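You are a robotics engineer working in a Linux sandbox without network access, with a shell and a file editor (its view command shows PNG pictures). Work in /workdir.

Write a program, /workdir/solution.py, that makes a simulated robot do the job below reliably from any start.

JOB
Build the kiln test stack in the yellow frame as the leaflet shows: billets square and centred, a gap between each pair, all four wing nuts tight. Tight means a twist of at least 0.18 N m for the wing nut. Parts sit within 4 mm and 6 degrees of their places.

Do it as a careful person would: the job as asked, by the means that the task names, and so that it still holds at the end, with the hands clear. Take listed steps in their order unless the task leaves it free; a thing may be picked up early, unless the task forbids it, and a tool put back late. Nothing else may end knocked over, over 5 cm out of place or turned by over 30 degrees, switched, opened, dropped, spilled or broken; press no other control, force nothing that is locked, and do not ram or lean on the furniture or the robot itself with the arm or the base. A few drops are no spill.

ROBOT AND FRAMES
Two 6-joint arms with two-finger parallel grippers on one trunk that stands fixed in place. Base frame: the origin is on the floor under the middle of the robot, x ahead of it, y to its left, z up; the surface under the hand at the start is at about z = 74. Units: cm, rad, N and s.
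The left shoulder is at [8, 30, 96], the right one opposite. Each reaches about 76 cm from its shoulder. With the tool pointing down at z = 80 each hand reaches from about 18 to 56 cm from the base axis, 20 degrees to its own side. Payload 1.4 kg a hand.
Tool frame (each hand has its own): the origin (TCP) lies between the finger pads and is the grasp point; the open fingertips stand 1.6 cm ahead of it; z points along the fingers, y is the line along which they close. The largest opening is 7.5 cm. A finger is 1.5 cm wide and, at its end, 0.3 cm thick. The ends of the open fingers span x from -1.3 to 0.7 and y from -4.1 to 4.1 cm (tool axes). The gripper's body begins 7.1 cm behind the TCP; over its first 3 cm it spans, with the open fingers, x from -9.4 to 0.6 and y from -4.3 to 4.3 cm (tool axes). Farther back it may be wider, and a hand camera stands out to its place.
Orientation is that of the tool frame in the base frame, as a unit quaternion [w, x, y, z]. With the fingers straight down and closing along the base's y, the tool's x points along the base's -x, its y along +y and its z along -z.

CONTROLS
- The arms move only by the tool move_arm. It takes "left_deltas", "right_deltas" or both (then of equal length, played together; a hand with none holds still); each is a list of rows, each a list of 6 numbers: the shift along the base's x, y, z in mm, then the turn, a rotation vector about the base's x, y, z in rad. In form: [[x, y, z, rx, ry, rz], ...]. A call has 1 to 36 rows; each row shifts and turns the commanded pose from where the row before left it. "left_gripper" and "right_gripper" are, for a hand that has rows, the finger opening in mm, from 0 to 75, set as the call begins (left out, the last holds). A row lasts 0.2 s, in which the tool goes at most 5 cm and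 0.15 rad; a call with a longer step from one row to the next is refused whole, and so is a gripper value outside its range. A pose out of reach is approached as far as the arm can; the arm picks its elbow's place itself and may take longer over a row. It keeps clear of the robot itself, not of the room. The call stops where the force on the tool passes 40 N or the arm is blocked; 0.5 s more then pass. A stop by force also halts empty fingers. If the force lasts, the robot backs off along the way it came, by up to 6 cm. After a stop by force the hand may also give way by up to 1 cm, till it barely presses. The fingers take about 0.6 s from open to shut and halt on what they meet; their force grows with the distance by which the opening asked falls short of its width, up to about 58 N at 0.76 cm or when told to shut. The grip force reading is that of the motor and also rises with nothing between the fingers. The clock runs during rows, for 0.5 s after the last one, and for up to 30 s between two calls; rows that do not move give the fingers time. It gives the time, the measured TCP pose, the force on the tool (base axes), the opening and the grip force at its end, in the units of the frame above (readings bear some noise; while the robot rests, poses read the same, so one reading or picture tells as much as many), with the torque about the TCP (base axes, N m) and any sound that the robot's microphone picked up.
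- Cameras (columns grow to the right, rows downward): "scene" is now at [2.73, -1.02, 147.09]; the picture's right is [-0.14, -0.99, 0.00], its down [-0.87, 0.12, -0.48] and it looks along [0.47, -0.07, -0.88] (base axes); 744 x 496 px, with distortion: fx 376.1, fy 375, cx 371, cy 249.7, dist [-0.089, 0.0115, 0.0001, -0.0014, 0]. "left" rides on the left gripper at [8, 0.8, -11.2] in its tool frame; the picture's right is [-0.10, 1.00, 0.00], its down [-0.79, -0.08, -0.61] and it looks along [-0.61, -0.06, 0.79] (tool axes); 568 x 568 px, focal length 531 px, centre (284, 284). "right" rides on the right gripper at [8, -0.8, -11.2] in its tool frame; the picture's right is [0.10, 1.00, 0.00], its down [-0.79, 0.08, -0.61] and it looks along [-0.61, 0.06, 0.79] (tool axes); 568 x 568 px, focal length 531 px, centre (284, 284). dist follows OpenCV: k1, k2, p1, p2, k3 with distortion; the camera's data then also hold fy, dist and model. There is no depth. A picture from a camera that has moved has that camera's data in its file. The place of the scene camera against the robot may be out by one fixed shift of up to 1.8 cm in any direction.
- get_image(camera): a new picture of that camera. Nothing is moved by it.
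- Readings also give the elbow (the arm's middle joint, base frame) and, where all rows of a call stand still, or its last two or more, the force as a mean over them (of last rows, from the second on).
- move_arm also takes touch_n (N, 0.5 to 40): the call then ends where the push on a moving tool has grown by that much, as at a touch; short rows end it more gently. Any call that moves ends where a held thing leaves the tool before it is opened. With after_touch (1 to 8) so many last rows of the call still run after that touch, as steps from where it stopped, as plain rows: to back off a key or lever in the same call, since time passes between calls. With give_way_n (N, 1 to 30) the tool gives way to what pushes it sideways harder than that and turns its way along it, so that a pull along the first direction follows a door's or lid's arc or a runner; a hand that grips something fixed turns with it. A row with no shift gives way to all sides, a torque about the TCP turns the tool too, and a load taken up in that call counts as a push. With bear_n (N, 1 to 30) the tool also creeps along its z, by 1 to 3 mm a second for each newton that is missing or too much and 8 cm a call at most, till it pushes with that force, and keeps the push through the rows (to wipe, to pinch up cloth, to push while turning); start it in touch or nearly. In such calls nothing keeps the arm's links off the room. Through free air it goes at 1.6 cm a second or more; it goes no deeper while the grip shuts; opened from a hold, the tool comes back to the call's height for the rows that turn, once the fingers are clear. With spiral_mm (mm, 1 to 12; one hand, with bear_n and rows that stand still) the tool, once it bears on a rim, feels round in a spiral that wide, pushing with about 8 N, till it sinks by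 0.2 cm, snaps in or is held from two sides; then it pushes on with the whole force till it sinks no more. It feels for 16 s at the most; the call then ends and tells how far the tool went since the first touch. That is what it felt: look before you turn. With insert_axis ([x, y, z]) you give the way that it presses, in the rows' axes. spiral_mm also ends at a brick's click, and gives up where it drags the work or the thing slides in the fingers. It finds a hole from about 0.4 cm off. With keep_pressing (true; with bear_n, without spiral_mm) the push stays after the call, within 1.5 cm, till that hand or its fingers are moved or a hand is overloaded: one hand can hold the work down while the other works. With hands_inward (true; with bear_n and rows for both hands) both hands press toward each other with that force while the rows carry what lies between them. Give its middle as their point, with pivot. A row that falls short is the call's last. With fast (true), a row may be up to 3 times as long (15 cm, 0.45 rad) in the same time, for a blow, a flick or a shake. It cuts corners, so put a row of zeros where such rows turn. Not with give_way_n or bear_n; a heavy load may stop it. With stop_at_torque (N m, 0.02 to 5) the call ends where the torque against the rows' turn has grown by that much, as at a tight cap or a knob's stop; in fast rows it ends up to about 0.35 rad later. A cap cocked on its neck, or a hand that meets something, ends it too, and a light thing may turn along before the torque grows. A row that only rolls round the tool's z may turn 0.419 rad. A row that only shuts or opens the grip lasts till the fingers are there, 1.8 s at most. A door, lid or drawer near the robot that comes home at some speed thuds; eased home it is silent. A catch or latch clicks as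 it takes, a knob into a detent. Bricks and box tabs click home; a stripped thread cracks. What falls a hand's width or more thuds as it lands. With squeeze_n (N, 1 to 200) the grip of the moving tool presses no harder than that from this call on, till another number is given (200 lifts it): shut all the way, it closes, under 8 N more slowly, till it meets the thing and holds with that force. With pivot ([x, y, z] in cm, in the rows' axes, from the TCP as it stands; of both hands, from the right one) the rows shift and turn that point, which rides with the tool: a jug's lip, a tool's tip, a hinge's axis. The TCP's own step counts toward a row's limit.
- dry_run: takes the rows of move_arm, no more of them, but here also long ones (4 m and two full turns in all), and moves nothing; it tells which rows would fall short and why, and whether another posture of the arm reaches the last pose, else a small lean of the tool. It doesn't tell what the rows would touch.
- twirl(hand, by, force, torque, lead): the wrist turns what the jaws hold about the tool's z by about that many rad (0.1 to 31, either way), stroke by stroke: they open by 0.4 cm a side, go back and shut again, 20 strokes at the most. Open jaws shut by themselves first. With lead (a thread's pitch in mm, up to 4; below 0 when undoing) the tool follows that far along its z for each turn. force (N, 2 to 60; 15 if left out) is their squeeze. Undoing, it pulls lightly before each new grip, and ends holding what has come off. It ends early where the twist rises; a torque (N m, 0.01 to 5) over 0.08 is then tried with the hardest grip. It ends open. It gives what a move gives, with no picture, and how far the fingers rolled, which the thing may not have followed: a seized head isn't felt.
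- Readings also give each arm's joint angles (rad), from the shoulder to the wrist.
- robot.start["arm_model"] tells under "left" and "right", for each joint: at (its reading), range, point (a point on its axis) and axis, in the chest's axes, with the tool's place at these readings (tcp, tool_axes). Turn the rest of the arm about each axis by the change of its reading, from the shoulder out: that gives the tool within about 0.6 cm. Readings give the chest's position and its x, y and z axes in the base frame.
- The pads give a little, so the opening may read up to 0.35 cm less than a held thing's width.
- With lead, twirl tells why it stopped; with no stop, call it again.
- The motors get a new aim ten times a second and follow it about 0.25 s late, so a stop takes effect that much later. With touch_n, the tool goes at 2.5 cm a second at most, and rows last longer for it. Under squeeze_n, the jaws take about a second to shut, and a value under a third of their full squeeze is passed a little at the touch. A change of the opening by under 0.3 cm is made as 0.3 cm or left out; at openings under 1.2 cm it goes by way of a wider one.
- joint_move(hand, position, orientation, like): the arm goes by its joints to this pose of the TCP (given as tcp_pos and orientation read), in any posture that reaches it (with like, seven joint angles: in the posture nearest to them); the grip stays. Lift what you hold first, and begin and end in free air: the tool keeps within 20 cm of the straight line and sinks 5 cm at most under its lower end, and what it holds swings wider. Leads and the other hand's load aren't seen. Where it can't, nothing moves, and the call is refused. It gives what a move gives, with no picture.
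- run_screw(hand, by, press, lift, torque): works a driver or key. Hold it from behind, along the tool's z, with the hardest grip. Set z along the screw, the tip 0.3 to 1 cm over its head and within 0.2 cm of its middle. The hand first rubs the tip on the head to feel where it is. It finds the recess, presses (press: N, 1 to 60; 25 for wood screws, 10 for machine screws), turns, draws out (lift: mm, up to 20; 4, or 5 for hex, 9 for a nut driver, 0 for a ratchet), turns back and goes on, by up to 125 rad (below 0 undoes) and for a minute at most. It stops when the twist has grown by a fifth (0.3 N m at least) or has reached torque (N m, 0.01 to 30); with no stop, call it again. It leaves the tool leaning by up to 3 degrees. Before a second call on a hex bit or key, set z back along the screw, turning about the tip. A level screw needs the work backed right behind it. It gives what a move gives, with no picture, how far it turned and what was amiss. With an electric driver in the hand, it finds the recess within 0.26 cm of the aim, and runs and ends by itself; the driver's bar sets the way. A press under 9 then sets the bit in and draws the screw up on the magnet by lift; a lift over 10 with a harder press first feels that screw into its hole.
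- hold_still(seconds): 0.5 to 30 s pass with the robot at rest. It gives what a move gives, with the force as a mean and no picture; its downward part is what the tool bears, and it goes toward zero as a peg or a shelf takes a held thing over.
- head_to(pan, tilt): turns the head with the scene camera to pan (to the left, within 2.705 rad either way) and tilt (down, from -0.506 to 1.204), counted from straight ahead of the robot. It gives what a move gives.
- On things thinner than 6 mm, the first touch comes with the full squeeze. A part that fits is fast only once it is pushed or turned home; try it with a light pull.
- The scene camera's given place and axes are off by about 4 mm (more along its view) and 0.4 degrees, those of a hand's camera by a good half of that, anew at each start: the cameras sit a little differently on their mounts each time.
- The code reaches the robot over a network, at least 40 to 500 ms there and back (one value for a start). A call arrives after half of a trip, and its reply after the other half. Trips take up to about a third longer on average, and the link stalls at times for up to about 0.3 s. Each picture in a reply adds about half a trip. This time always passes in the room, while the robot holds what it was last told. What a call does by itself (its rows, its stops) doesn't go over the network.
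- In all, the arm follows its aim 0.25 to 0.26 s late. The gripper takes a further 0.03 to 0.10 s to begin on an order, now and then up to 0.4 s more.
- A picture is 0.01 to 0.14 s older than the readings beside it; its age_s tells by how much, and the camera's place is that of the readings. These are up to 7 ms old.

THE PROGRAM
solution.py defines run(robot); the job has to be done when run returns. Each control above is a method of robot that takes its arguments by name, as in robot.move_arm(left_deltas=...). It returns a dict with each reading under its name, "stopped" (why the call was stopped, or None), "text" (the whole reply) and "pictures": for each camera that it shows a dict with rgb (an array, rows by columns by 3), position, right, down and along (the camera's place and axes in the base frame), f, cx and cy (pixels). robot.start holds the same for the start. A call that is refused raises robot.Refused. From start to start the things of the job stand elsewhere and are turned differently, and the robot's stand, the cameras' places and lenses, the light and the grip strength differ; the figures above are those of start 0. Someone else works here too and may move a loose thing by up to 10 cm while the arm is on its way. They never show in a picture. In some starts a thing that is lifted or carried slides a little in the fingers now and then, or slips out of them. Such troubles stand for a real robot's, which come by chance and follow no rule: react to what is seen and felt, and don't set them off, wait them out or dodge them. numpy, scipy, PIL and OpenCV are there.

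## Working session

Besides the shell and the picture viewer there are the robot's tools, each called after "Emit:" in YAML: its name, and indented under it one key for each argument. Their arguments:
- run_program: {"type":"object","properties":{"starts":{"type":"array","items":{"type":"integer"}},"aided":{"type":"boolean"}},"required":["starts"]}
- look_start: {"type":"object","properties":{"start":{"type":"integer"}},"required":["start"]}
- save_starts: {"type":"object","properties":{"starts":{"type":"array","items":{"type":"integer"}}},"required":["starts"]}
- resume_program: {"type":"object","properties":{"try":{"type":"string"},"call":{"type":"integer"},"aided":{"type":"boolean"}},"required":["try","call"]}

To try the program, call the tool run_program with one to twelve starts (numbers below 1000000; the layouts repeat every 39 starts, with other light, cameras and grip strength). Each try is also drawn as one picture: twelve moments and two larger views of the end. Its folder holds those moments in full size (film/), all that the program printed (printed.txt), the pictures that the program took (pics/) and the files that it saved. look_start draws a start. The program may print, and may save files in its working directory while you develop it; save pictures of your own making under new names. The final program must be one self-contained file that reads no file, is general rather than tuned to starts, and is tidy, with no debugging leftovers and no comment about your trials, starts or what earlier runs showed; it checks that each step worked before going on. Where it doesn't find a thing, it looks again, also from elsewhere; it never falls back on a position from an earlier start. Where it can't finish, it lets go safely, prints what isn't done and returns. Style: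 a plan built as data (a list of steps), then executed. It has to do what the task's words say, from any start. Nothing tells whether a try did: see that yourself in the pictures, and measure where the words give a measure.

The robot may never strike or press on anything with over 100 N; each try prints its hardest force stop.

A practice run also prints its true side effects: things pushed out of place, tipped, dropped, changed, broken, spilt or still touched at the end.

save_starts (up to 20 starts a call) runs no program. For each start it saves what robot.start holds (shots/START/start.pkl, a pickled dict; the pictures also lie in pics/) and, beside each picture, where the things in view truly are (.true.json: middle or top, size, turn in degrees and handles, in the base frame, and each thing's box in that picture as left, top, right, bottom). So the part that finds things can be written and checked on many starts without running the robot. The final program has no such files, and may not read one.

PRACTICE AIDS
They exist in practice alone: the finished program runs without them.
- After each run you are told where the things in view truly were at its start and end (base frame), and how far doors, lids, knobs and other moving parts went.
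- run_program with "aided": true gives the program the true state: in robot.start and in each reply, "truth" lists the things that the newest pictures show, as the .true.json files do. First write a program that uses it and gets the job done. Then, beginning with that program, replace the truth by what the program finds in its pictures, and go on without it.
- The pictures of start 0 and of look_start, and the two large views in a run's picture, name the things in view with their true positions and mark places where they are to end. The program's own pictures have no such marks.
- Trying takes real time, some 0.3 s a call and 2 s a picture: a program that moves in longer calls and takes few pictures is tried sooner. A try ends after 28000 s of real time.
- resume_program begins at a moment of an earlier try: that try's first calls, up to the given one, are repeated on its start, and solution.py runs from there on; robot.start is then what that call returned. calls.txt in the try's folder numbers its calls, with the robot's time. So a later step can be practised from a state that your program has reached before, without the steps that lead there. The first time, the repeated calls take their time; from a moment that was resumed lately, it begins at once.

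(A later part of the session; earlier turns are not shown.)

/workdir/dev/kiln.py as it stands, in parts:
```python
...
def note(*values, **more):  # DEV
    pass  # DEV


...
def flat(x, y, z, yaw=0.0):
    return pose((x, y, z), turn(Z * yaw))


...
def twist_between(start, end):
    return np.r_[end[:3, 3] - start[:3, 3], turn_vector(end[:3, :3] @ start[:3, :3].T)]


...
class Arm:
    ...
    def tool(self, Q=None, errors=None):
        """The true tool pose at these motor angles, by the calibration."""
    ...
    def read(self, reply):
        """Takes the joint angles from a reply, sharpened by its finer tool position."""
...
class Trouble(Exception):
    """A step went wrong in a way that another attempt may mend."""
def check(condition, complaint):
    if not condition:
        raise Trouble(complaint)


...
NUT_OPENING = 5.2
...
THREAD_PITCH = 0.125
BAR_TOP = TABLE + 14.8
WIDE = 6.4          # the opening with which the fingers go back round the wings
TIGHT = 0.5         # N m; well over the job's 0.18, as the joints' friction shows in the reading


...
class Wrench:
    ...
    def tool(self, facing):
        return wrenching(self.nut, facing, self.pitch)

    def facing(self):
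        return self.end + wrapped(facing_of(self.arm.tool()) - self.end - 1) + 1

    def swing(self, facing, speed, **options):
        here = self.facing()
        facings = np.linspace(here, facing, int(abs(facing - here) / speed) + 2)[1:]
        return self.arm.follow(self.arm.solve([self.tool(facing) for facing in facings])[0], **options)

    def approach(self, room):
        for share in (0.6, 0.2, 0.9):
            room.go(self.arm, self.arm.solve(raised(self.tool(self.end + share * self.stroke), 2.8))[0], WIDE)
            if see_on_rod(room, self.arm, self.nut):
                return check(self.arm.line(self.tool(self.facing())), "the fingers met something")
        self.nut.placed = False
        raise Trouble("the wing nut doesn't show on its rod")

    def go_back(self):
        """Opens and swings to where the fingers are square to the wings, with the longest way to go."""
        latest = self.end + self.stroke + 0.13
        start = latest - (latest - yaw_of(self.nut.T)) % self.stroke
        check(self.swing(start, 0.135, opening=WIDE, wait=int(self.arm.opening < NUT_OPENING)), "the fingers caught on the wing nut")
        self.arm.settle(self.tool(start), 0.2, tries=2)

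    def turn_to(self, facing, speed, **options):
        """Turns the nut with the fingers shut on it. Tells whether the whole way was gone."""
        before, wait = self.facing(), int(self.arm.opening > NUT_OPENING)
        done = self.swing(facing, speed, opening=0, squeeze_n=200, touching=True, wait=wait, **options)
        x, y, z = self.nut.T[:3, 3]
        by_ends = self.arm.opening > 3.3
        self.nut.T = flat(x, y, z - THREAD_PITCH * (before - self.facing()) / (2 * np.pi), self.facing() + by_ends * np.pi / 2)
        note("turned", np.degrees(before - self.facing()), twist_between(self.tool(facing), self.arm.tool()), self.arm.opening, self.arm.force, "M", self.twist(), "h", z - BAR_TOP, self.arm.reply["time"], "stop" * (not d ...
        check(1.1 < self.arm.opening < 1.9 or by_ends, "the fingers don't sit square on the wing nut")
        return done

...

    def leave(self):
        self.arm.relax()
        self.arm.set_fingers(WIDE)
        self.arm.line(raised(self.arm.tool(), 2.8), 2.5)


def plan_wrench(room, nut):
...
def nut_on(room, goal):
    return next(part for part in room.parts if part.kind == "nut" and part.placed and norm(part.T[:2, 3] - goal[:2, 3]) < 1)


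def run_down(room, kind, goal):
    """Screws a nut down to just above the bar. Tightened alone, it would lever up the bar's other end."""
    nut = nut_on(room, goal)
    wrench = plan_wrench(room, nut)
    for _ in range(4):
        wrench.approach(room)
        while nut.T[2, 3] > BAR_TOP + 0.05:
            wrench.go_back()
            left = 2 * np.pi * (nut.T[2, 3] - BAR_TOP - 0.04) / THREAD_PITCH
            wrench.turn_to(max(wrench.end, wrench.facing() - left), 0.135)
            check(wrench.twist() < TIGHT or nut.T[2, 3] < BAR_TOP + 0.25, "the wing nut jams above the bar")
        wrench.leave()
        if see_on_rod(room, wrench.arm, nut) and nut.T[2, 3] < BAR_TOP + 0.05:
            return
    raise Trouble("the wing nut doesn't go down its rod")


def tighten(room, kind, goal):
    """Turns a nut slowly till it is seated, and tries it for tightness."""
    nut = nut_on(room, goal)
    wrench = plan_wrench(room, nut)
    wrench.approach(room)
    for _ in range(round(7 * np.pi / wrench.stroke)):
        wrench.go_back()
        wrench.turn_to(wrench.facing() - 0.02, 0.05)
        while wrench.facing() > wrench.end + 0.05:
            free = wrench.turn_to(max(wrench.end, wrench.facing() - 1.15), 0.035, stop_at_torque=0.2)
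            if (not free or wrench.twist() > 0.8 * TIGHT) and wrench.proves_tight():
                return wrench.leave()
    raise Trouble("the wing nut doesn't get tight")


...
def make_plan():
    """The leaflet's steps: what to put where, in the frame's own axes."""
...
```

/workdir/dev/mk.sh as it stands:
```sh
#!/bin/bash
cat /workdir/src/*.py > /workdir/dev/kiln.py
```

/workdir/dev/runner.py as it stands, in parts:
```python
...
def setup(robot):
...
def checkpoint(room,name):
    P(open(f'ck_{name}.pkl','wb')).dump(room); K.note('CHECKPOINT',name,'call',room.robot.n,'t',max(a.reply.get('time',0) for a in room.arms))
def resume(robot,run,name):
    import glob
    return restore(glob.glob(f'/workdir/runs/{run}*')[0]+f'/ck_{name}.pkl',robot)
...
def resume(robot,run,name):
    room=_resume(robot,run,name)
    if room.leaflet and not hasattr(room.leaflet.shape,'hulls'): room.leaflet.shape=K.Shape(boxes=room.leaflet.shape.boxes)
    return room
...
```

```bash
cd /workdir; cat src/h_parts.py src/i_nearer.py
```

```text
# ---------------------------------------------------------------- billets, stickers and bars

HOVER = 4.5
HALF_TURN = flat(0, 0, 0, np.pi)


def is_strip(part):
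    return part.kind in ("sticker", "bar")


def width_of(part):
    return NUT_SPAN if part.kind == "nut" else 2 * part.shape.boxes[0, 1, 1]


def grips_of(part):
    """Tool poses in a part's frame with the hand facing along its x, and what each costs."""
    grips, costs = [], []
    for pitch, back, lift in itertools.product((-0.15, 0, 0.15, 0.3, 0.42, 0.54, 0.66),
                                               (-3, -1.5, 0, 1.2, 2.2, 3.3, 4.4, 5.5, 7, 8.6), (0.3, 0.8)):
        low = -HEIGHT[part.kind] / 2 + lift + (0 if is_strip(part) else 0.1 * HEIGHT[part.kind])
        R = turn(-Y * pitch) @ DOWN
        grips.append(pose((-back - 0.8 * np.sin(pitch), 0, low + TIP[2] * np.cos(pitch) + 0.6 * abs(np.sin(pitch))), R))
        x, _, z = carry(inverse(grips[-1]), (-ROD_X - 0.2 if is_strip(part) else -9.6, 0, HEIGHT[part.kind] / 2))
        blind_end = (8 - x) / (11.2 + z) < 0.21
        costs.append(0.06 * back ** 2 + 3 * (pitch - 0.2) ** 2 + 2.5 * (lift - 0.3) + 3 * blind_end)
    return np.array(grips), np.array(costs)


def bearing_of(arm, T):
    return np.arctan2(*(T[:3, 3] - arm.points[0])[1::-1])


def tightness(arm, Q):
    """A cost for postures near the ends of the joints' ranges."""
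    room = np.minimum(Q - arm.limits[:, 0], arm.limits[:, 1] - Q)
    return (10 * np.maximum(0.2 - room, 0)).sum(-1)


def access(room, arm, part, tools, rise, openings, spare=0.0):
    """For tool poses at a part: the cost of coming down to each from above, and the best opening."""
    heights = np.linspace(0, rise, max(3, int(rise / 2.5) + 1))
    Q, reached = arm.solve([[raised(T, height) for height in heights] for T in tools])
    reached = reached.all(1) & (Q[..., 2] > STRAIGHT_ELBOW + spare).all(1)
    costs = np.full((len(openings), len(tools)), np.inf)
    if reached.any():
        for i, opening in enumerate(openings):
            gap = arm_clearance(arm, Q[reached], room.things(part), opening, table=False).min(1)
            cost = tightness(arm, Q[reached]).max(1) + 4 * np.maximum(0.5 - gap, 0) + 0.5 * i
            costs[i, reached] = np.where(gap > -0.05, cost, np.inf)
    return costs.min(0), np.array(openings)[costs.argmin(0)]


def pick_options(room, arm, part):
    """For each grip its cost at the part, the opening, and the way round that the part is taken."""
    grips, _ = grips_of(part)
    openings = width_of(part) + np.array([1.7, 1.1, 0.7])
    options = [access(room, arm, part, part.T @ way @ grips, HOVER, openings, 0.12) for way in (pose(), HALF_TURN)]
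    costs, openings = np.array(options).swapaxes(0, 1)
    way = costs.argmin(0)
    crossing = 0.1 * max(0, arm.sign * (room.frame.T[1, 3] - part.T[1, 3]))
    return costs.min(0) + crossing, openings[way, np.arange(len(grips))], way


def entry_height(room, part, goal):
    """How far above its goal a part is clear of the rods, or of what lies on the table."""
    if goal[2, 3] < TABLE + RAIL[2]:
        return HOVER
    return TABLE + ROD_TOP + HEIGHT[part.kind] / 2 - goal[2, 3] + 1.2


def place_options(room, arm, part, goal, grips):
    rise = entry_height(room, part, goal)
    costs = np.array([access(room, arm, part, goal @ way @ grips, rise, [width_of(part) + 0.8])[0] for way in (pose(), HALF_TURN)])
    return costs.min(0), costs.argmin(0)


class Move:
    """How one arm takes a part and lays it down at a goal."""

    def __init__(self, cost, arm, part, grip, opening, goal):
        self.cost, self.arm, self.part, self.grip, self.opening, self.goal = cost, arm, part, grip, opening, goal


def plan_move(room, part, goal, picks, reach=5.6):
    """The best move of a part to a goal, or None; reach is how far from its middle it may be held."""
    grips, grip_costs = grips_of(part)
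    moves = []
    for arm, (costs, openings, ways) in picks.items():
        usable = np.flatnonzero(np.isfinite(costs) & (np.abs(grips[:, 0, 3]) < reach + 0.6))
        if len(usable):
            place_costs, place_ways = place_options(room, arm, part, goal, grips[usable])
            total = (costs + grip_costs)[usable] + place_costs + 0.5 * (np.abs(arm.q - PARKED).max() < 0.1)
            i, best = total.argmin(), usable[total.argmin()]
            flip = HALF_TURN if ways[best] else pose()
            end = goal @ HALF_TURN if ways[best] != place_ways[i] else goal
            moves.append(Move(total[i], arm, part, flip @ grips[best], openings[best], end))
    return cheapest(moves)


def cheapest(plans):
    return min((plan for plan in plans if plan and np.isfinite(plan.cost)), key=lambda plan: plan.cost, default=None)


def all_picks(room, part):
    return {arm: pick_options(room, arm, part) for arm in room.arms}


def pick(room, move):
    arm, part = move.arm, move.part
    room.go(arm, arm.solve(raised(part.T @ move.grip, HOVER))[0], move.opening)
    check(room.find_again(arm, part), "the %s isn't where it was" % part.kind)
    tool = part.T @ move.grip
    above = raised(tool, 1.6 if part.kind == "nut" else HEIGHT[part.kind] + 0.3)
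    arm.line(above)
    arm.settle(above, 0.3 * (move.opening - width_of(part)), depth=0.3, tries=3)
    arm.line(tool)
    check(arm.tool()[2, 3] < tool[2, 3] + 0.7, "the fingers met something")
    arm.settle(tool, 0.17, tries=2)
    arm.set_fingers(0)
    note("closed", arm.opening, arm.force)
    check(abs(arm.opening - width_of(part)) < 0.5, "the fingers missed the %s" % part.kind)
    part.placed = False
    closing = arm.tool()[:3, 1]
    part.T = shifted(part.T, closing * (closing @ (arm.tool()[:3, 3] - part.T[:3, 3])))
    arm.hold(part)
    check(arm.line(raised(arm.tool(), HOVER - 1)), "the %s didn't come up" % part.kind)
    room.see_held(arm)


def tool_for(arm, goal):
    return goal @ inverse(arm.grip)


def ends_of(arm):
    """The holes of the held part, or like points on a billet, in the tool frame."""
    return carry(arm.grip, [(end * ROD_X, 0, -HEIGHT[arm.held.kind] / 2) for end in (-1, 1)])


def let_go(room, arm, rise):
    part, arm.held = arm.held, None
    arm.set_fingers(width_of(part) + 0.9)
    arm.line(raised(arm.tool(), rise), 2.5)


def lay_down(room, arm, goal, within):
    part = arm.held
    rise = entry_height(room, part, goal)
    Q, reached = arm.solve(raised(tool_for(arm, goal), rise))
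    check(reached, "the place is out of reach with this grip")
    room.go(arm, Q)
    room.see_held(arm)
    check(arm.line(raised(tool_for(arm, goal), 1.2), 2), "the %s met something" % part.kind)
    room.see_held(arm)
    arm.settle(raised(tool_for(arm, goal), 0.5), within, ends_of(arm), depth=0.3)
    arm.line(raised(tool_for(arm, goal), -0.05))
    note("down", twist_between(goal, part.T), arm.force)
    let_go(room, arm, min(rise, 6))
    part.T = goal


def dipped(arm, q, depth):
    """The posture that is lower by a turn of the shoulder alone."""
    return q - np.eye(6)[1] * depth / arm.jacobian(q)[2, 1]


def thread_on(room, arm, goal):
    """Lowers a sticker or bar over its two rods."""
    part = arm.held
    rise = entry_height(room, part, goal)
    entry = raised(goal, rise - 1.2)
    Q, reached = arm.solve(raised(tool_for(arm, goal), rise))
    check(reached, "the rods are out of reach with this grip")
    room.go(arm, Q)
    for attempt in range(5):
        for _ in range(3):
            room.see_held(arm)
            above = arm.tool(dipped(arm, arm.solve(tool_for(arm, entry), arm.q)[0], -0.55))
            before = arm.q
            arm.settle(above, 0.07, ends_of(arm), depth=0.25)
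            if np.abs(arm.q - before).max() < 0.01:
                break
        depth = part.T[2, 3] - entry[2, 3] + 0.8
        arm.follow([dipped(arm, arm.q, depth * share) for share in eased(depth, 0.3)], touching=True)
        note("dipped", twist_between(entry, part.T), arm.force)
        room.see_held(arm)
        heights = carry(arm.tool(), ends_of(arm))[:, 2] - TABLE - ROD_TOP
        note("heights", heights, twist_between(entry, part.T))
        if heights.max() < -0.2:
            break
        arm.line(raised(arm.tool(), 0.7 - heights.min()))
    else:
        raise Trouble("the %s's holes don't find the rods" % part.kind)
    arm.line(raised(tool_for(arm, goal), 0.1), 1.5)
    note("down", twist_between(goal, part.T), arm.force)
    check(part.T[2, 3] < goal[2, 3] + 1.0, "the %s sticks on the rods" % part.kind)
    let_go(room, arm, min(rise, 6))
    part.T = goal


def misplacement(part, goal):
    return norm(part.T[:3, 3] - goal[:3, 3]), abs(wrapped(yaw_of(part.T) - yaw_of(goal), np.pi))


def stack_part(room, kind, goal):
    """Brings a part of this kind to its place in the stack."""
    for _ in range(8):
        parts = room.loose(kind)
        check(parts, "no loose %s is in sight" % kind)
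        picks = {part: all_picks(room, part) for part in parts}
        move = cheapest([plan_move(room, part, goal, picks[part]) for part in parts])
        if not move:
            bring_nearer(room, picks, goal)
            continue
        note("move", kind, move.arm.side, move.cost, move.part.T[:2, 3], move.grip[:3, 3], np.arccos(-move.grip[2, 2]), move.opening)
        pick(room, move)
        if is_strip(move.part):
            thread_on(room, move.arm, move.goal)
        else:
            lay_down(room, move.arm, move.goal, 0.1)
        check(room.find_again(move.arm, move.part), "the %s isn't where it was laid" % kind)
        shift, angle = misplacement(move.part, goal)
        note("placed", kind, shift, np.degrees(angle))
        if shift < 0.27 and angle < 0.04:
            move.part.placed = True
            move.part.T = move.goal if is_strip(move.part) else move.part.T
            return
    raise Trouble("the %s can't be brought to its place" % kind)


# ---------------------------------------------------------------- parts that lie badly

def table_gap(room, part, poses):
    """The least gap of a part, lying at each of the poses, from other things and the table's edge."""
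    local = np.array([(x, y, 0) for x in np.linspace(-1, 1, 13) for y in (-1, 0, 1)]) * part.shape.boxes[0, 1]
    points = local @ poses[..., :3, :3].swapaxes(-1, -2) + poses[..., None, :3, 3]
    points[..., 2] = TABLE + 0.5
    gap = clearance(points, np.zeros(len(local)), room.things(part), table=False)
    return np.where(room.table.on_table(points, 1.0).all(-1), gap, -1.0)


def best_of(costs, count):
    order = np.argsort(costs)[:count]
    return order[np.isfinite(costs[order])]


def plan_relay(room, part, goal, picks):
    """A move to a spot on the table from where the part can be taken to its goal, or None."""
    grips, grip_costs = grips_of(part)
    random = np.random.default_rng(len(room.tried))
    x, y, _ = part.T[:3, 3]
    spots = np.array([flat(*values) for values in random.uniform(
        (28, y - 32, TABLE + HEIGHT[part.kind] / 2, -1.3), (56, y + 32, TABLE + HEIGHT[part.kind] / 2, 1.3), (1500, 4))])
    spots = spots[table_gap(room, part, spots) > 1.2]
    spots = spots[np.argsort(np.linalg.norm(spots[:, :2, 3] - (x, y), axis=1) + random.uniform(0, 25, len(spots)))[:120]]
    if not len(spots):
        return None
    opening = width_of(part) + 1.7
    onward = np.full(len(spots), np.inf)
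    for arm in room.arms:
        costs = place_options(room, arm, part, goal, grips)[0] + grip_costs
        for i in best_of(np.where(np.abs(grips[:, 0, 3]) < 5, costs, np.inf), 2):
            onward = np.minimum(onward, costs[i] + access(room, arm, part, spots @ grips[i], HOVER, [opening], 0.12)[0])
    spots, onward = spots[np.isfinite(onward)], onward[np.isfinite(onward)]
    moves = []
    for arm, (costs, openings, ways) in picks.items():
        for i in best_of(costs + grip_costs, 4 if len(spots) else 0):
            flip = HALF_TURN if ways[i] else pose()
            total = onward + access(room, arm, part, spots @ grips[i], HOVER, [opening])[0]
            total += costs[i] + grip_costs[i] + 0.03 * np.linalg.norm(spots[:, :2, 3] - (x, y), axis=1)
            moves.append(Move(total.min(), arm, part, flip @ grips[i], openings[i], spots[total.argmin()] @ flip))
    return cheapest(moves)


def trailing(T, hole, paths, wheelbase):
    """Poses of a strip that is pulled by a hole along each path, its far end trailing."""
    toward = np.tile(np.sign(hole) * T[:3, 0], (len(paths), 1))
    poses = np.tile(T, (*paths.shape[:2], 1, 1))
    for i in range(1, paths.shape[1]):
        toward = unit(paths[:, i] - paths[:, i - 1] + wheelbase * toward)
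        poses[:, i, :3, 0] = np.sign(hole) * toward
        poses[:, i, :3, 1] = np.cross(Z, poses[:, i, :3, 0])
        poses[:, i, :2, 3] = (paths[:, i] - abs(hole) * toward)[:, :2]
    return poses


def stretch(arm, poses, grip):
    """How far out the wrist has to be to take a strip at these poses."""
    wrists = [poses[..., :2, :] @ (way @ grip @ (-4.4, 0, -22, 1)) for way in (pose(), HALF_TURN)]
    return np.linalg.norm(np.array(wrists) - arm.points[0, :2], axis=-1).min(0)


def poking(point, R):
    """The tool pose that has the lowest corner of the shut fingers at a point."""
    corners = np.array([(x, y, TIP[2]) for x in (-0.47, 0.63) for y in (-0.27, 0.27)]) @ R.T
    lowest = corners[corners[:, 2] < corners[:, 2].min() + 0.05].mean(0)
    return pose(point - lowest, R)


class Drag:
    """How one arm pulls a strip over the table with its fingertips in a hole."""

    def __init__(self, cost, arm, part, hole, R, path):
        self.cost, self.arm, self.part, self.hole, self.R, self.path = cost, arm, part, hole, R, path

    def start(self):
        return carry(self.part.T, (self.hole, 0, HEIGHT[self.part.kind] / 2))


def plan_drag(room, part):
    random = np.random.default_rng(len(room.tried))
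    grips, grip_costs = grips_of(part)
    usual = grips[np.argmin(grip_costs)]
    drags = []
    for arm, hole in itertools.product(room.arms, (-ROD_X, ROD_X)):
        start = carry(part.T, (hole, 0, HEIGHT[part.kind] / 2))
        bearing = np.arctan2(*(start - arm.points[0])[1::-1])
        leans = np.array(list(itertools.product((0, -0.3, 0.3, -0.6, 0.6), range(len(POKES)))))
        Rs = np.array([turn(Z * (bearing + swing)) @ turn(-Y * POKES[int(i)][0]) @ DOWN @ turn(Z * POKES[int(i)][1]) for swing, i in leans])
        costs = access(room, arm, part, [poking(start - 0.5 * Z, R) for R in Rs], 3.5, [0.0], 0.1)[0]
        costs += 0.4 * np.abs(leans[:, 0]) + 0.25 * leans[:, 1]
        if not np.isfinite(costs).any():
            continue
        angles = bearing + np.pi + random.uniform(-1.7, 1.7, (400, 1)) * (1, 0.6) + random.normal(0, 0.4, (400, 2)) * (0, 1)
        legs = np.dstack([np.cos(angles), np.sin(angles), 0 * angles]) * random.uniform(1.5, 16, (400, 2, 1))
        paths = start + np.cumsum(np.repeat(np.concatenate([0 * legs[:, :1], legs / 8], 1), (1, 8, 8), 1), 1)
        outcomes = np.array([trailing(part.T, hole, paths, wheelbase) for wheelbase in (12.5, 25)])
        gaps = table_gap(room, part, outcomes)
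        travel = np.linalg.norm(paths - start, axis=2)
        short = np.maximum(np.minimum(1.2, gaps[..., :1] - 0.3 + 0.1 * travel) - gaps, 0).max((0, 2))
        scores = 0.3 * np.maximum(stretch(arm, outcomes[:, :, -1], usual).mean(0), 43) + 5 * short + 0.03 * np.abs(legs).sum((1, 2))
        scores[(short > 0.6) | (travel[:, -1] < 4)] = np.inf
        for i, j in itertools.product(best_of(costs, 4), best_of(scores, 14)):
            drags.append(Drag(costs[i] + scores[j], arm, part, hole, Rs[i], paths[j] - start))
    for drag in sorted(drags, key=lambda drag: drag.cost)[:150]:
        Q, reached = drag.arm.solve([poking(drag.start() + shift - 0.3 * Z, drag.R) for shift in drag.path[::2]])
        if reached.all() and arm_clearance(drag.arm, Q, room.things(part), 0.0).min() > 0.3:
            return drag
    return None


POKES = ((0.6, 0), (0.78, 0), (0.9, 0.8), (0.9, -0.8), (1.08, 0.95), (1.08, -0.95))      # pitch, roll


def pull_over(room, drag):
    arm, part = drag.arm, drag.part
    room.go(arm, arm.solve(poking(drag.start() + 3 * Z, drag.R))[0], 0.0)
    check(room.find_again(arm, part), "the %s isn't where it was" % part.kind)
    start = drag.start()
    arm.line(poking(start + 0.6 * Z, drag.R))
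    arm.settle(poking(start + 0.6 * Z, drag.R), 0.12, depth=0.3, tries=4)
    arm.line(poking(start - 0.7 * Z, drag.R), 0.6, touching=True)
    note("poked", twist_between(poking(start, drag.R), arm.tool()), arm.force)
    shifts = np.vstack([np.linspace(a, b, int(norm(b - a) / 0.7) + 2)[1:] for a, b in zip(drag.path, drag.path[1:])])
    arm.slack = np.clip(arm.slack, -2 * FRICTION, 2 * FRICTION)
    arm.follow(arm.solve([poking(start + shift - 0.7 * Z, drag.R) for shift in shifts], arm.q)[0], touching=True)
    note("dragged", twist_between(poking(start + drag.path[-1], drag.R), arm.tool()), arm.force, drag.path[[8, 16], :2])
    arm.line(raised(arm.tool(), 4))
    for wheelbase in (12.5, 18, 1000):
        note("expected", wheelbase, (lambda T: (T[:2, 3], np.degrees(yaw_of(T))))(trailing(part.T, drag.hole, (start + drag.path)[None], wheelbase)[0, -1]))
    room.survey()


def bring_nearer(room, picks, goal):
    """Lays one of the parts where it can be taken from, or else pulls one nearer."""
    room.tried.append(goal)
    move = cheapest([plan_relay(room, part, goal, options) for part, options in picks.items()
                     if any(np.isfinite(costs).any() for costs, _, _ in options.values())])
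    if move:
        note("relay", move.arm.side, move.cost, move.part.T[:2, 3], move.grip[:3, 3], np.arccos(-move.grip[2, 2]), move.goal[:2, 3], np.degrees(yaw_of(move.goal)))
        pick(room, move)
        lay_down(room, move.arm, move.goal, 0.3)
        return
    drag = cheapest([plan_drag(room, part) for part in picks])
    check(drag, "no part of that kind is within reach")
    note("drag", drag.arm.side, drag.cost, drag.start(), np.arccos(-drag.R[2, 2]), drag.path[[8, 16], :2])
    pull_over(room, drag)
```

```bash
cd /workdir; cat src/j_nuts.py
```

```text
# ---------------------------------------------------------------- taking up the wing nuts

WING_END = np.array([0, 0, 1.57])       # midway between the flat ends of the wings
PINCH = np.array([0.0, 0, 1.0])         # where the pads hold those ends, tool frame
NUT_OPENING = 5.2
LEANS = np.array([-0.45, -0.3, -0.15, 0, 0.15, 0.3, 0.45, 0.6, 0.78])    # of a hand at the table
LEAD_IN = 0.8                           # how far a nut slides down its rod before the thread begins


def resting(x, y, yaw, tip=0.0):
    """A nut on the table, tipped about the line of its wings."""
    return flat(x, y, TABLE + HUB[0] * abs(np.sin(tip)), yaw) @ pose(R=turn(X * tip))


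def tip_of(T):
    return np.arctan2(T[2, 1], T[2, 2])


def hub_of(nut):
    return carry(nut.T, Z)


def spot_nut(view, place, radius, others):
    """The nut that best explains the edges near a place on the table, and how well it does."""
    line = np.arange(-radius, radius + 0.01, 0.17)
    shifts = np.stack(np.meshgrid(line, line), -1).reshape(-1, 2)
    shifts = shifts[np.linalg.norm(shifts, axis=1) < radius]
    shifts = shifts[clearance(np.c_[place[:2] + shifts, 0 * shifts[:, 0] + TABLE + 0.5][:, None], np.zeros(1), others, False) > 0.5]
    guesses = []
    for tip, period in ((0, np.pi), (np.pi / 2, 2 * np.pi)) if len(shifts) else ():
        found = []
        for yaw in np.arange(0, period, np.pi / 16):
            nut = Thing("nut", resting(*place[:2], yaw, tip))
            nut.T[:2, 3] -= nut.T[:2, 2]
            edges = Edges(view, nut, [], 6)
            if len(edges.points) > 15:
                moves = view.project(hub_of(nut) + np.c_[shifts, 0 * shifts[:, 0]]) - view.project(hub_of(nut))
                scores = edges.agreement(2, moves[:, None]).mean(1)
                nut.T = shifted(nut.T, (*shifts[scores.argmax()], 0))
                found.append((scores.max(), nut))
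        guesses += sorted(found, key=lambda guess: -guess[0])[:4]
    best = 0.0, None
    for _, nut in guesses:
        Fit([view], [nut], {nut: spread((0.25, 0.25, 0.2), (0, 0, 0.15)) + rocking(nut)}, others, spacing=3).search(2).refine()
        edges = Edges(view, nut, others, 3)
        score = edges.agreement(1).sum() / max(len(edges.points), 110)
        if score > best[0] and not overlaps(nut, others):
            best = score, nut
    return best


def glance(room, nut):
    """Finds from close by how the nuts lie around one that only the scene camera has shown."""
    place, looks = nut.T[:3, 3] + Z, []
    for arm in room.arms:
        tools = []
        for swing, lean in itertools.product((0, -0.7, 0.7), (0, 0.3, 0.6)):
            R = turn(Z * (bearing_of(arm, nut.T) + swing)) @ turn(-Y * lean) @ DOWN
            tools.append(pose(place - R @ (-0.5, 0, 8), R))
        costs = access(room, arm, None, tools, 0.5, [7.5])[0] + 3 * np.abs(np.array(tools)[:, 2, 0])
        looks += [(cost + 0.05 * norm(place - arm.points[0]), arm, T) for cost, T in zip(costs, tools) if np.isfinite(cost)]
    for _, arm, T in sorted(looks, key=lambda look: look[0])[:3]:
        room.go(arm, arm.solve(T)[0], 7.5)
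        view = room.look(arm)
        near = [part for part in room.loose("nut") if norm(hub_of(part) - place) < 5]
        found = []
        for radius in (2.5, 6, 6):
            others = room.things(*near) + found
            score, seen = spot_nut(view, place, radius, others)
            note("nut", score, *((seen.T[:3, 3], np.degrees(yaw_of(seen.T)), is_upright(seen)) if seen else ()), view=view, things=[seen])
            if score > 0.36:
                eye, rest = view.T[:3, 3], TABLE + HUB[0] * (not is_upright(seen))
                seen.T[:3, 3] = eye + (seen.T[:3, 3] - eye) * (rest - eye[2]) / (seen.T[2, 3] - eye[2])
                found.append(seen)
            elif radius > 3:
                break
        if found:
            room.parts = [part for part in room.parts if part not in near] + found
            return found[0]
    room.parts.remove(nut)
    room.blanks.append(place)
    raise Trouble("what looked like a wing nut is none")


def nut_grip(pitch):
    """The tool pose, in a nut's frame, that holds it by the ends of its wings."""
    R = turn(X * pitch) @ turn(Z * np.pi / 2) @ DOWN
    return pose(WING_END - R @ PINCH, R)


def nut_picks(room, arm, nut):
    """The ways to take a nut from the table: cost, which way round, and the pitch against it."""
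    options = [(way, lean - tip_of(nut.T @ way), lean) for way in (pose(), HALF_TURN) for lean in LEANS]
    costs = access(room, arm, nut, [nut.T @ way @ nut_grip(pitch) for way, pitch, _ in options], HOVER, [NUT_OPENING], 0.12)[0]
    return [(cost + lean ** 2, way, pitch) for cost, (way, pitch, lean) in zip(costs, options) if np.isfinite(cost)]


def rod_approach(room, arm, nut, goal, pitch):
    """The cost of setting a nut on its rod with a grip of this pitch, and the nut's best pose there."""
    swings = np.array([0, -0.35, 0.35, -0.7, 0.7, -1.1, 1.1])
    goals = [flat(*goal[:3, 3], bearing_of(arm, goal) + swing - np.pi / 2) for swing in swings]
    tools = [raised(T, -LEAD_IN - 0.2) @ nut_grip(pitch) for T in goals]
    costs = access(room, arm, nut, tools, 4, [NUT_OPENING], 0.15)[0] + 0.5 * np.abs(swings) + 7 * pitch ** 2
    return costs.min(), goals[costs.argmin()]


def plan_nut(room, nut, goal):
    """The next move of a nut: to its rod, or to a spot where it stands better. None if there is none."""
    picks = {arm: nut_picks(room, arm, nut) for arm in room.arms}
    finals = {arm: [rod_approach(room, arm, nut, goal, lean) for lean in LEANS] for arm in room.arms}
    moves = []
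    for arm, options in picks.items():
        for cost, way, pitch in options if is_upright(nut) else ():
            final, end = finals[arm][np.abs(LEANS - pitch).argmin()]
            moves.append(Move(cost + final, arm, nut, way @ nut_grip(pitch), NUT_OPENING, end @ way))
    direct = cheapest(moves)
    if direct and direct.cost < 2.5:
        return direct
    stand = {arm: [(finals[arm][i][0], LEANS[i]) for i in best_of(np.array([cost for cost, _ in finals[arm]]), 2)] for arm in room.arms}
    lie = {arm: [(0.0, LEANS[-1] - np.pi / 2), (0.0, LEANS[0] + np.pi / 2)] for arm in room.arms}
    return cheapest([direct, plan_nut_relay(room, nut, picks, 0.0, stand)]) or plan_nut_relay(room, nut, picks, np.pi / 2, lie)


def plan_nut_relay(room, nut, picks, tip, onward_grips):
    """The best move to a spot where the nut rests with this tip and can be taken with one of some grips."""
    random = np.random.default_rng(len(room.tried))
    x, y, _ = nut.T[:3, 3]
    spots = np.vstack([random.normal((x, y, 0), (2, 2, 9), (40, 3)), random.uniform((25, y - 40, -4), (55, y + 40, 4), (160, 3))])
    places = np.c_[spots[:, :2], np.full(len(spots), TABLE + 1)]
    spots = spots[(clearance(places[:, None], np.ones(1), room.things(nut), False) > 2.9) & room.table.on_table(places, 4)]
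    rests = np.array([resting(*spot, tip) for spot in spots]).reshape(-1, 4, 4)
    onward = np.full(len(spots), np.inf)
    for arm, way in itertools.product(room.arms, (pose(), HALF_TURN)):
        for cost, pitch in onward_grips[arm] if len(spots) else ():
            if abs(pitch + tip_of(rests[0] @ way)) < 0.8:
                onward = np.minimum(onward, cost + access(room, arm, nut, rests @ way @ nut_grip(pitch), HOVER, [NUT_OPENING], 0.2)[0])
    onward += 2.5 + 0.02 * np.linalg.norm(spots[:, :2] - (x, y), axis=1)
    moves = []
    for arm, options in picks.items():
        for cost, way, pitch in sorted(options, key=lambda option: option[0]):
            rest = min((tip, -tip), key=lambda angle: abs(pitch + angle))
            release = np.clip(pitch + rest, -0.5, 0.88) - pitch
            chosen = best_of(onward, 40)
            if abs(release - rest) < 0.36 and len(chosen) and sum(move.arm is arm for move in moves) < 4:
                goals = np.array([resting(*spot + (0, 0, np.pi * (rest < 0)), release) for spot in spots[chosen]])
                total = onward[chosen] + access(room, arm, nut, goals @ nut_grip(pitch), HOVER, [NUT_OPENING], 0.1)[0]
                total += cost + 5 * (release - rest) ** 2
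                moves.append(Move(total.min(), arm, nut, way @ nut_grip(pitch), NUT_OPENING, goals[total.argmin()] @ way))
    return cheapest(moves)


def set_down(room, arm, goal):
    """Puts the held nut on the table. Let go with a small tip, it settles."""
    nut = arm.held
    room.go(arm, arm.solve(raised(tool_for(arm, goal), 2.5))[0])
    room.see_held(arm)
    arm.line(raised(tool_for(arm, goal), -0.15), 1.0)
    note("set down", twist_between(goal, nut.T), arm.force)
    let_go(room, arm, HOVER)
    nut.T = resting(*nut.T[:2, 3], yaw_of(nut.T), np.round(tip_of(goal) / (np.pi / 2)) * np.pi / 2)
    if not room.find_again(arm, nut):
        nut.shape = NUT_ANY_WAY


def set_on_rod(room, arm, goal):
    """Lowers the held nut over the top of its rod, feeling for the bore."""
    nut = arm.held
    room.go(arm, arm.solve(raised(tool_for(arm, goal), 2.5))[0])
    for _ in range(4):
        room.see_held(arm)
        for _ in range(3):
            before = arm.q
            arm.settle(arm.tool(dipped(arm, arm.solve(tool_for(arm, goal), arm.q)[0], -0.45)), 0.07, [arm.grip[:3, 3]], depth=0.3)
            if np.abs(arm.q - before).max() < 0.01:
                break
            room.see_held(arm)
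        depth = nut.T[2, 3] - goal[2, 3] + LEAD_IN + 0.4
        arm.follow([dipped(arm, arm.q, depth * share) for share in eased(depth, 0.3)], touching=True)
        note("dipped", twist_between(goal, nut.T), arm.force)
        if nut.T[2, 3] > goal[2, 3] - 0.6:
            arm.feel_in(-Z)
            note("felt", twist_between(goal, nut.T), arm.force, arm.reply["stopped"])
        arm.relax()
        room.see_held(arm)
        offset = nut.T[:3, 3] - goal[:3, 3]
        if offset[2] < -0.6 and norm(offset[:2]) < 0.35:
            let_go(room, arm, 2.5)
            nut.T = flat(*goal[:2, 3], goal[2, 3] - LEAD_IN, yaw_of(nut.T))
            return
        arm.line(raised(arm.tool(), 0.8 - offset[2]))
    raise Trouble("the wing nut doesn't go over its rod")


def bring_nut(room, kind, goal):
    """Brings a wing nut to the top of a rod, standing it up first if it lies on its side."""
    side = goal[1, 3] - room.frame.T[1, 3]
    check(room.loose(kind), "no loose wing nut is in sight")
    nut = min(room.loose(kind), key=lambda nut: (side * (nut.T[1, 3] - room.frame.T[1, 3]) < 0, norm(nut.T[:3, 3] - goal[:3, 3])))
    for _ in range(5):
        if nut.shape is NUT_ANY_WAY:
            nut = glance(room, nut)
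        move = plan_nut(room, nut, goal)
        check(move, "the wing nut can't be taken as it lies")
        note("nut move", move.arm.side, move.cost, nut.T[:3, 3], is_upright(nut), tip_of(move.grip @ inverse(nut_grip(0))), move.goal[:3, 3], tip_of(move.goal))
        pick(room, move)
        if move.goal[2, 3] > TABLE + RAIL[2]:
            set_on_rod(room, move.arm, move.goal)
            nut.placed = True
            return
        room.tried.append(goal)
        set_down(room, move.arm, move.goal)
    raise Trouble("the wing nut can't be brought to its rod")
```

```bash
cd /workdir; ls runs | tail -5; grep -v -E ' (held|settle|found|fit) ' runs/029*/notes.txt | cut -c1-135 | sed -n '1,40p'; echo ...;  grep -v -E ' (held|settle|found|fit) ' runs/029*/notes.txt | cut -c1-135 | tail -32
```

```text
025_start39
026_start39
027_start39
028_start39
029_start39
0 wrench right 4.22 0.30 -8.64 90.00
2 on rod True 0.33 [-0.03 0.02 -0.07] 78.38 expected -0.01 78.41 <1>
6 turned 0.55 [0.13 -0.12 -0.25 | -0.5 -0.3 0.6] 1.57 [-0.40 -0.10 -2.20] M 0.08 h -0.01 1200.50 
7 turned 65.35 [0.24 -0.21 -0.29 | -0.1 -0.1 0.5] 1.57 [-0.70 -0.30 1.50] M 0.10 h -0.01 1207.90 
8 turned 20.69 [0.20 -0.18 -0.30 | -0.5 -0.1 0.5] 1.57 [-1.20 -4.00 -1.60] M 0.11 h -0.04 1210.90 
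11 turned 0.41 [0.14 -0.05 -0.01 | -0.7 -0.9 0.7] 3.88 [1.30 1.00 0.90] M 0.05 h -0.04 1217.30 
12 turned 64.68 [0.24 -0.15 -0.08 | -0.7 -0.8 1.2] 3.88 [-1.70 -1.40 0.30] M 0.25 h -0.04 1224.70 
13 turned 23.89 [0.23 -0.18 -0.06 | -0.8 -0.6 1.6] 3.88 [-0.10 -2.80 0.40] M 0.22 h -0.07 1228.10 
16 turned 0.54 [0.10 -0.08 0.02 | -0.4 -0.3 0.6] 1.57 [3.50 1.30 1.70] M 0.20 h -0.07 1233.90 
17 turned 59.61 [0.23 -0.33 -0.04 | -2.3 -1.3 6.3] 1.53 [-1.70 -0.80 -0.20] M 1.01 h -0.08 1241.30 
18 turned -1.26 [0.16 -0.22 0.03 | -1.9 -1.3 2.5] 1.50 [2.90 2.90 2.10] M 0.44 h -0.10 1242.10 
19 turned -0.17 [0.17 -0.23 -0.06 | -2.0 -1.1 4.0] 1.50 [-2.60 -2.80 0.10] M 0.70 h -0.10 1243.30 
22 CHECKPOINT 23 call 22 t 1247.20
22 wrench right 0.00 0 -46.89 180.00
24 on rod True 0.49 [-0.01 0.01 -0.07] 171.32 expected -0.06 169.01 <2>
27 turned 0.49 [-0.02 0.03 -0.02 | -0.2 -0.1 0.7] 1.57 [0.80 1.20 0.20] M 0.12 h -0.06 1257.30 
28 turned 29.51 [-0.10 0.20 -0.06 | 0.4 -1.1 8.6] 1.74 [2.90 3.60 0.90] M 1.42 h -0.06 1261.90 
29 turned -2.94 [-0.15 0.15 -0.08 | 0.3 -0.4 4.2] 1.62 [-0.90 -0.60 0.50] M 0.83 h -0.07 1262.70 
32 CHECKPOINT 22 call 32 t 1266.30
34 nut 0.57 [39.24 -53.27 74.00] 171.56 True <3>
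34 nut 0.10 [39.68 -52.82 74.80] 138.79 False <4>
34 nut move right 0.18 [39.24 -53.27 74.00] True 0.15 [47.09 -17.64 90.30] 0.00
39 closed 3.86 [-0.20 -0.20 4.00]
49 dipped [-0.20 -0.00 -0.30 | 0.1 1.5 -0.2] [-0.40 0.50 3.70]
50 felt [-0.09 0.03 -0.39 | 0.9 -1.0 -0.0] [1.10 -0.40 10.10] None
62 dipped [0.03 0.08 -0.28 | 0.6 0.2 -0.2] [-0.60 0.10 2.10]
67 CHECKPOINT 16 call 67 t 1332.00
67 wrench right 1.23 0.15 -69.52 180.00
69 on rod True 0.52 [0.00 0.01 0.80] 105.97 expected 0.70 106.71 <13>
72 turned 175.22 [0.03 -0.04 -0.11 | -0.6 0.1 0.2] 1.57 [1.80 0.20 -0.90] M 0.03 h 0.70 1345.30 
74 turned 179.57 [-0.03 0.07 -0.15 | -0.3 0.2 0.3] 1.57 [1.30 0.40 0.00] M 0.03 h 0.64 1357.50 
77 turned 180.53 [-0.03 -0.04 -0.07 | -0.5 0.5 -0.0] 1.57 [-1.20 -0.60 -0.30] M 0.01 h 0.58 1371.00 
79 turned 179.76 [0.03 0.04 0.03 | -0.2 0.4 0.1] 1.57 [2.80 1.20 0.90] M 0.03 h 0.51 1383.20 
81 turned 179.75 [0.00 0.07 0.01 | -0.2 0.4 0.3] 1.57 [1.80 0.20 -0.20] M 0.06 h 0.45 1395.60 
83 turned 180.13 [-0.04 0.10 -0.03 | -0.3 0.3 -0.0] 1.57 [-0.20 0.80 0.80] M 0.03 h 0.39 1408.20 
85 turned 179.46 [-0.03 0.05 -0.01 | -0.2 0.4 0.2] 1.57 [0.30 0.10 -0.40] M 0.04 h 0.33 1420.60 
88 turned 179.74 [-0.01 -0.11 0.28 | -0.5 -0.5 0.2] 1.55 [-0.80 0.20 0.10] M 0.01 h 0.26 1434.00 
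90 turned 179.95 [-0.00 0.05 -0.05 | 0.1 0.4 0.2] 1.55 [1.10 0.30 0.00] M 0.07 h 0.20 1446.40 
92 turned 180.07 [-0.01 0.09 -0.01 | -0.2 0.4 -0.0] 1.55 [1.80 -0.20 0.00] M 0.06 h 0.14 1458.80 
94 turned 106.24 [-0.13 -0.04 -0.11 | -0.3 0.7 0.4] 1.55 [1.20 1.10 3.00] M 0.06 h 0.08 1469.00 
...
146 turned 180.24 [-0.01 0.06 -0.09 | 0.3 0.2 0.5] 1.57 [1.50 0.10 -0.20] M 0.04 h 0.57 1577.20 
148 turned 179.71 [0.02 0.01 -0.05 | 0.3 0.3 0.5] 1.57 [0.40 1.00 -0.80] M 0.03 h 0.51 1590.00 
150 turned 180.23 [0.04 -0.03 -0.07 | 0.3 -0.1 0.1] 1.57 [-0.30 1.00 0.60] M 0.08 h 0.45 1602.40 
152 turned 178.79 [0.01 0.04 -0.08 | 0.2 0.2 0.9] 1.57 [0.00 0.30 -0.90] M 0.07 h 0.39 1614.80 
154 turned 179.88 [0.04 -0.06 -0.10 | 0.3 -0.2 0.6] 1.57 [2.20 1.60 -0.40] M 0.04 h 0.32 1627.20 
156 turned 180.15 [0.06 -0.06 -0.06 | 0.5 -0.1 0.4] 1.55 [2.00 1.50 1.20] M 0.02 h 0.26 1639.70 
158 turned 179.30 [0.04 -0.05 -0.12 | 0.5 0.1 0.7] 1.55 [0.80 1.40 -0.30] M 0.05 h 0.20 1652.10 
160 turned 180.07 [0.01 0.01 -0.13 | 0.6 0.2 0.6] 1.54 [0.30 0.50 -0.50] M -0.00 h 0.14 1664.10 
162 turned 98.74 [-0.01 -0.03 -0.10 | -0.2 0.7 0.5] 1.53 [0.40 0.30 -0.20] M 0.03 h 0.07 1674.50 
166 on rod True 0.56 [0.01 -0.00 0.10] 28.78 expected 0.04 14.78 <27>
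166 CHECKPOINT 19 call 166 t 1678.10
166 wrench right 0.00 0 -66.99 180.00
168 on rod True 0.52 [-0.00 0.01 0.05] 29.03 expected 0.04 28.78 <28>
171 turned 0.77 [-0.12 -0.07 -0.09 | -0.3 0.5 0.4] 1.57 [-2.60 -0.70 -0.70] M 0.04 h 0.04 1686.20 
172 turned 65.57 [-0.05 0.01 -0.07 | 0.0 -0.3 0.3] 1.57 [0.80 0.90 0.10] M 0.04 h 0.04 1693.60 
173 turned 29.73 [-0.00 0.07 -0.05 | 0.3 -0.3 0.2] 1.57 [1.50 0.80 -0.20] M 0.04 h 0.02 1697.40 
175 turned 0.55 [-0.03 0.07 -0.01 | -0.1 0.1 0.6] 1.57 [0.00 -0.30 1.80] M 0.02 h 0.01 1704.80 
176 turned 65.09 [0.05 0.03 0.03 | -0.5 0.0 0.8] 1.57 [0.80 -0.10 0.70] M 0.07 h 0.01 1713.00 
177 turned 65.44 [0.11 -0.07 0.03 | 0.1 -0.4 0.5] 1.57 [0.00 0.30 0.00] M 0.07 h -0.02 1720.40 
178 turned 49.50 [0.03 -0.04 0.05 | 0.4 -0.4 -0.6] 1.57 [1.90 -0.10 0.70] M 0.04 h -0.04 1726.20 
180 turned 0.87 [-0.00 0.08 -0.03 | 0.2 -0.0 0.3] 1.57 [0.20 -1.10 -4.00] M 0.02 h -0.06 1733.90 
181 turned 2.46 [-0.02 0.09 -0.08 | 0.0 0.4 63.4] 1.57 [-0.80 1.10 0.70] M -0.05 h -0.06 1735.10 stop
182 turned 0.35 [-0.00 0.03 -0.06 | 0.1 -0.1 0.9] 1.57 [1.30 1.40 0.60] M -0.02 h -0.06 1735.90 
183 turned 0.85 [-0.02 0.01 -0.08 | 0.2 -0.1 1.3] 1.57 [-0.30 -0.10 -0.40] M 0.03 h -0.06 1736.70 
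184 turned 1.34 [-0.02 0.01 -0.09 | 0.2 -0.1 1.3] 1.57 [-1.30 0.50 0.00] M 0.05 h -0.06 1737.50 
185 turned 1.26 [-0.02 0.01 -0.09 | 0.1 -0.1 1.2] 1.57 [0.00 1.50 0.70] M 0.06 h -0.06 1738.40 
186 turned 64.43 [0.06 0.01 -0.11 | -0.3 -0.0 1.5] 1.57 [-1.10 0.50 -0.40] M 0.11 h -0.06 1745.80 
187 turned 64.08 [0.11 -0.08 -0.07 | -0.1 -0.3 1.8] 1.55 [1.80 0.80 -0.50] M 0.10 h -0.08 1753.20 
188 turned 41.71 [0.05 -0.05 -0.06 | -0.1 -0.3 1.6] 1.48 [0.80 -0.50 0.00] M 0.20 h -0.10 1758.40 
190 turned 0.23 [-0.04 0.11 -0.10 | 0.2 0.0 0.9] 1.48 [0.30 -1.60 0.00] M 0.17 h -0.12 1766.10 
191 turned 62.76 [0.05 0.06 -0.12 | -0.7 -0.1 3.1] 1.48 [-1.90 0.70 0.20] M 0.31 h -0.12 1773.50 
192 turned 60.29 [0.58 0.37 0.01 | 0.6 -1.9 5.6] 2.65 [2.00 2.60 2.90] M 0.76 h -0.14 1780.90 
```

```bash
cd /workdir && cat dev/ed.py && cat > /tmp/e1.py <<'EOF'
import sys; sys.path.insert(0,'/workdir/dev')
from ed import sub
s=open('/workdir/src/k_turning.py').read()
a=s.index('    def turn_to(self'); b=s.index('    def leave(self)')
s=s[:a]+'''    def by_ends(self):
        return self.arm.opening > 3.3

    def turn_to(self, facing, speed, squeeze=200):
        """Turns the nut with the fingers shut on it."""
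        before, wait = self.facing(), int(self.arm.opening > NUT_OPENING)
        done = self.swing(facing, speed, opening=0, squeeze_n=squeeze, touching=True, wait=wait)
        x, y, z = self.nut.T[:3, 3]
        self.nut.T = flat(x, y, z - THREAD_PITCH * (before - self.facing()) / (2 * np.pi), self.facing() + self.by_ends() * np.pi / 2)
        note("turned", np.degrees(before - self.facing()), twist_between(self.tool(facing), self.arm.tool()), self.arm.opening, self.arm.force, "M", self.twist(), "h", z - BAR_TOP, self.arm.reply["time"], "stop" * (not done))
        check(done, "the hand was stopped on the wing nut")

    def check_grip(self):
        check(1.1 < self.arm.opening < 1.9 or self.by_ends(), "the fingers don't sit square on the wing nut")

    def twist(self):
        lever = (self.arm.tool()[:3, 3] - self.nut.T[:3, 3]) / 100
        return self.arm.torque[2] + np.cross(lever, self.arm.force)[2]

    def tightens(self):
        """Makes one stroke in steps, and tells whether the nut got tight.

        A light grip on the hub gives way before the thread can be harmed. The wings' ends are
        held hard and turned in short steps, so that they never slip out of the fingers."""
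        self.turn_to(self.facing() - 0.02, 0.05)
        self.check_grip()
        by_ends = self.by_ends()
        squeeze = 200 if by_ends else CLUTCH
        while self.facing() > self.end + 0.05:
            step = 0.5 if not by_ends else 0.14 if self.twist() < 0.3 else 0.06
            self.turn_to(max(self.end, self.facing() - step), 0.1, squeeze)
            if not by_ends and self.arm.opening > 1.72 and self.twist() > 0.7 * TIGHT:
                return True
            self.check_grip()
            if self.twist() > TIGHT:
                self.turn_to(self.facing() - 0.04, 0.05, squeeze)
                if self.twist() > TIGHT:
                    return True
        return False

'''+s[b:]
a=s.index('def tighten(')
s=s[:a]+'''def tighten(room, kind, goal):
    """Turns a nut on till it is seated and withstands the twist."""
    nut = nut_on(room, goal)
    wrench = plan_wrench(room, nut)
    wrench.approach(room)
    for _ in range(round(7 * np.pi / wrench.stroke)):
        wrench.go_back()
        if wrench.tightens():
            return wrench.leave()
    raise Trouble("the wing nut doesn't get tight")


'''
s=s.replace('''TIGHT = 0.5         # N m; well over the job's 0.18, as the joints' friction shows in the reading
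''','''TIGHT = 0.45        # N m; well over the job's 0.18, as the joints' friction shows in the reading
CLUTCH = 36         # N; a squeeze that lets the hub slip once the nut is tight
''')
s=s.replace('''            wrench.turn_to(max(wrench.end, wrench.facing() - left), 0.135)
''','''            wrench.turn_to(max(wrench.end, wrench.facing() - left), 0.135)
            wrench.check_grip()
''')
s=s.replace('''    def swing(self, facing, speed, **options):''','''    def swing(self, facing, speed, **options):''')
open('/workdir/src/k_turning.py','w').write(s)
EOF
python /tmp/e1.py && bash dev/mk.sh && cat > solution.py <<'EOF'
import sys; sys.path.insert(0,'/workdir/dev')
import kiln as K, runner as R, traceback
def run(robot):
    robot=R.setup(robot)
    room=R.resume(robot,'029','19')
    plan=K.make_plan()
    try:
        for i in (20,21,22,23):
            f,kind,T=plan[i]
            f(room,kind,room.frame.T@T)
            R.checkpoint(room,i)
    except Exception:
        print(traceback.format_exc()[-600:])
EOF
sed -n '719,724p' runs/029*/calls.txt | cut -c1-150
```

```text
def sub(f,a,b,n=1):
    f='/workdir/src/'+f+'.py'
    s=open(f).read(); assert s.count(a)>=1,(f,a); open(f,'w').write(s.replace(a,b) if n==0 else s.replace(a,b,n))
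719 1676.5 s move_arm
720 1678.1 s move_arm
721 1678.2 s get_image
722 1681.2 s move_arm
723 1681.3 s get_image
724 1683.4 s move_arm
```

Emit:
resume_program:
  try: "029_start39"
  call: 721

```text
start 39: the program ran to its end; ended at 1849 s after 86 calls; force stops 0; side effects: none; picture: runs/030_start39/film.png
truly, at the start (base frame, cm): red-ended billet middle [32.0, 7.5, 75.5], turned 10.0 degrees; red-ended billet middle [34.4, -36.1, 75.5], turned 1.0 degrees; drilled sticker middle [48.9, 15.4, 74.8], turned -2.0 degrees; drilled sticker middle [51.6, -31.9, 74.8], turned -158.0 degrees; green-ended billet middle [31.9, -26.4, 75.2], turned -2.0 degrees; green-ended billet middle [33.9, 25.5, 75.2], turned 12.0 degrees; drilled sticker middle [65.3, 19.7, 74.8], turned -108.0 degrees; drilled sticker middle [61.2, -32.6, 74.8], turned -2.0 degrees; blue-ended billet middle [35.0, 16.1, 74.9], turned 0.0 degrees; blue-ended billet middle [37.5, -46.1, 74.9], turned 3.0 degrees; clamp bar middle [53.5, -10.7, 74.9], turned 3.0 degrees; clamp bar middle [60.6, -4.3, 74.9], turned -3.0 degrees; wing nut middle [27.3, 35.6, 74.8], turned -12.0 degrees; wing nut middle [52.9, 36.2, 74.8], turned -112.0 degrees; wing nut middle [24.2, -54.9, 74.8], turned 59.0 degrees; wing nut middle [38.5, -52.4, 75.1], turned -8.0 degrees
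truly, at the end (base frame, cm): red-ended billet middle [34.3, -9.9, 78.1], turned -90.0 degrees; drilled sticker middle [38.0, -3.0, 80.4], turned 90.0 degrees; drilled sticker middle [37.9, -17.0, 80.4], turned -90.0 degrees; green-ended billet middle [41.7, -10.5, 82.4], turned 89.0 degrees; green-ended billet middle [34.4, -9.8, 82.3], turned -90.0 degrees; drilled sticker middle [38.1, -3.1, 84.3], turned -90.0 degrees; drilled sticker middle [37.9, -17.0, 84.3], turned -90.0 degrees; blue-ended billet middle [34.2, -10.0, 86.0], turned -90.0 degrees; blue-ended billet middle [41.7, -10.2, 86.0], turned 90.0 degrees; clamp bar middle [37.9, -3.1, 87.8], turned -90.0 degrees; clamp bar middle [38.0, -17.0, 87.8], turned 89.0 degrees; wing nut middle [29.8, -3.0, 89.8], turned 170.0 degrees; wing nut middle [46.2, -3.0, 89.9], turned 51.0 degrees; wing nut middle [29.8, -17.0, 89.8], turned 70.0 degrees; wing nut middle [46.2, -17.0, 89.8], turned 45.0 degrees; leaflet middle [75.4, -15.9, 87.3], turned -87.0 degrees
```

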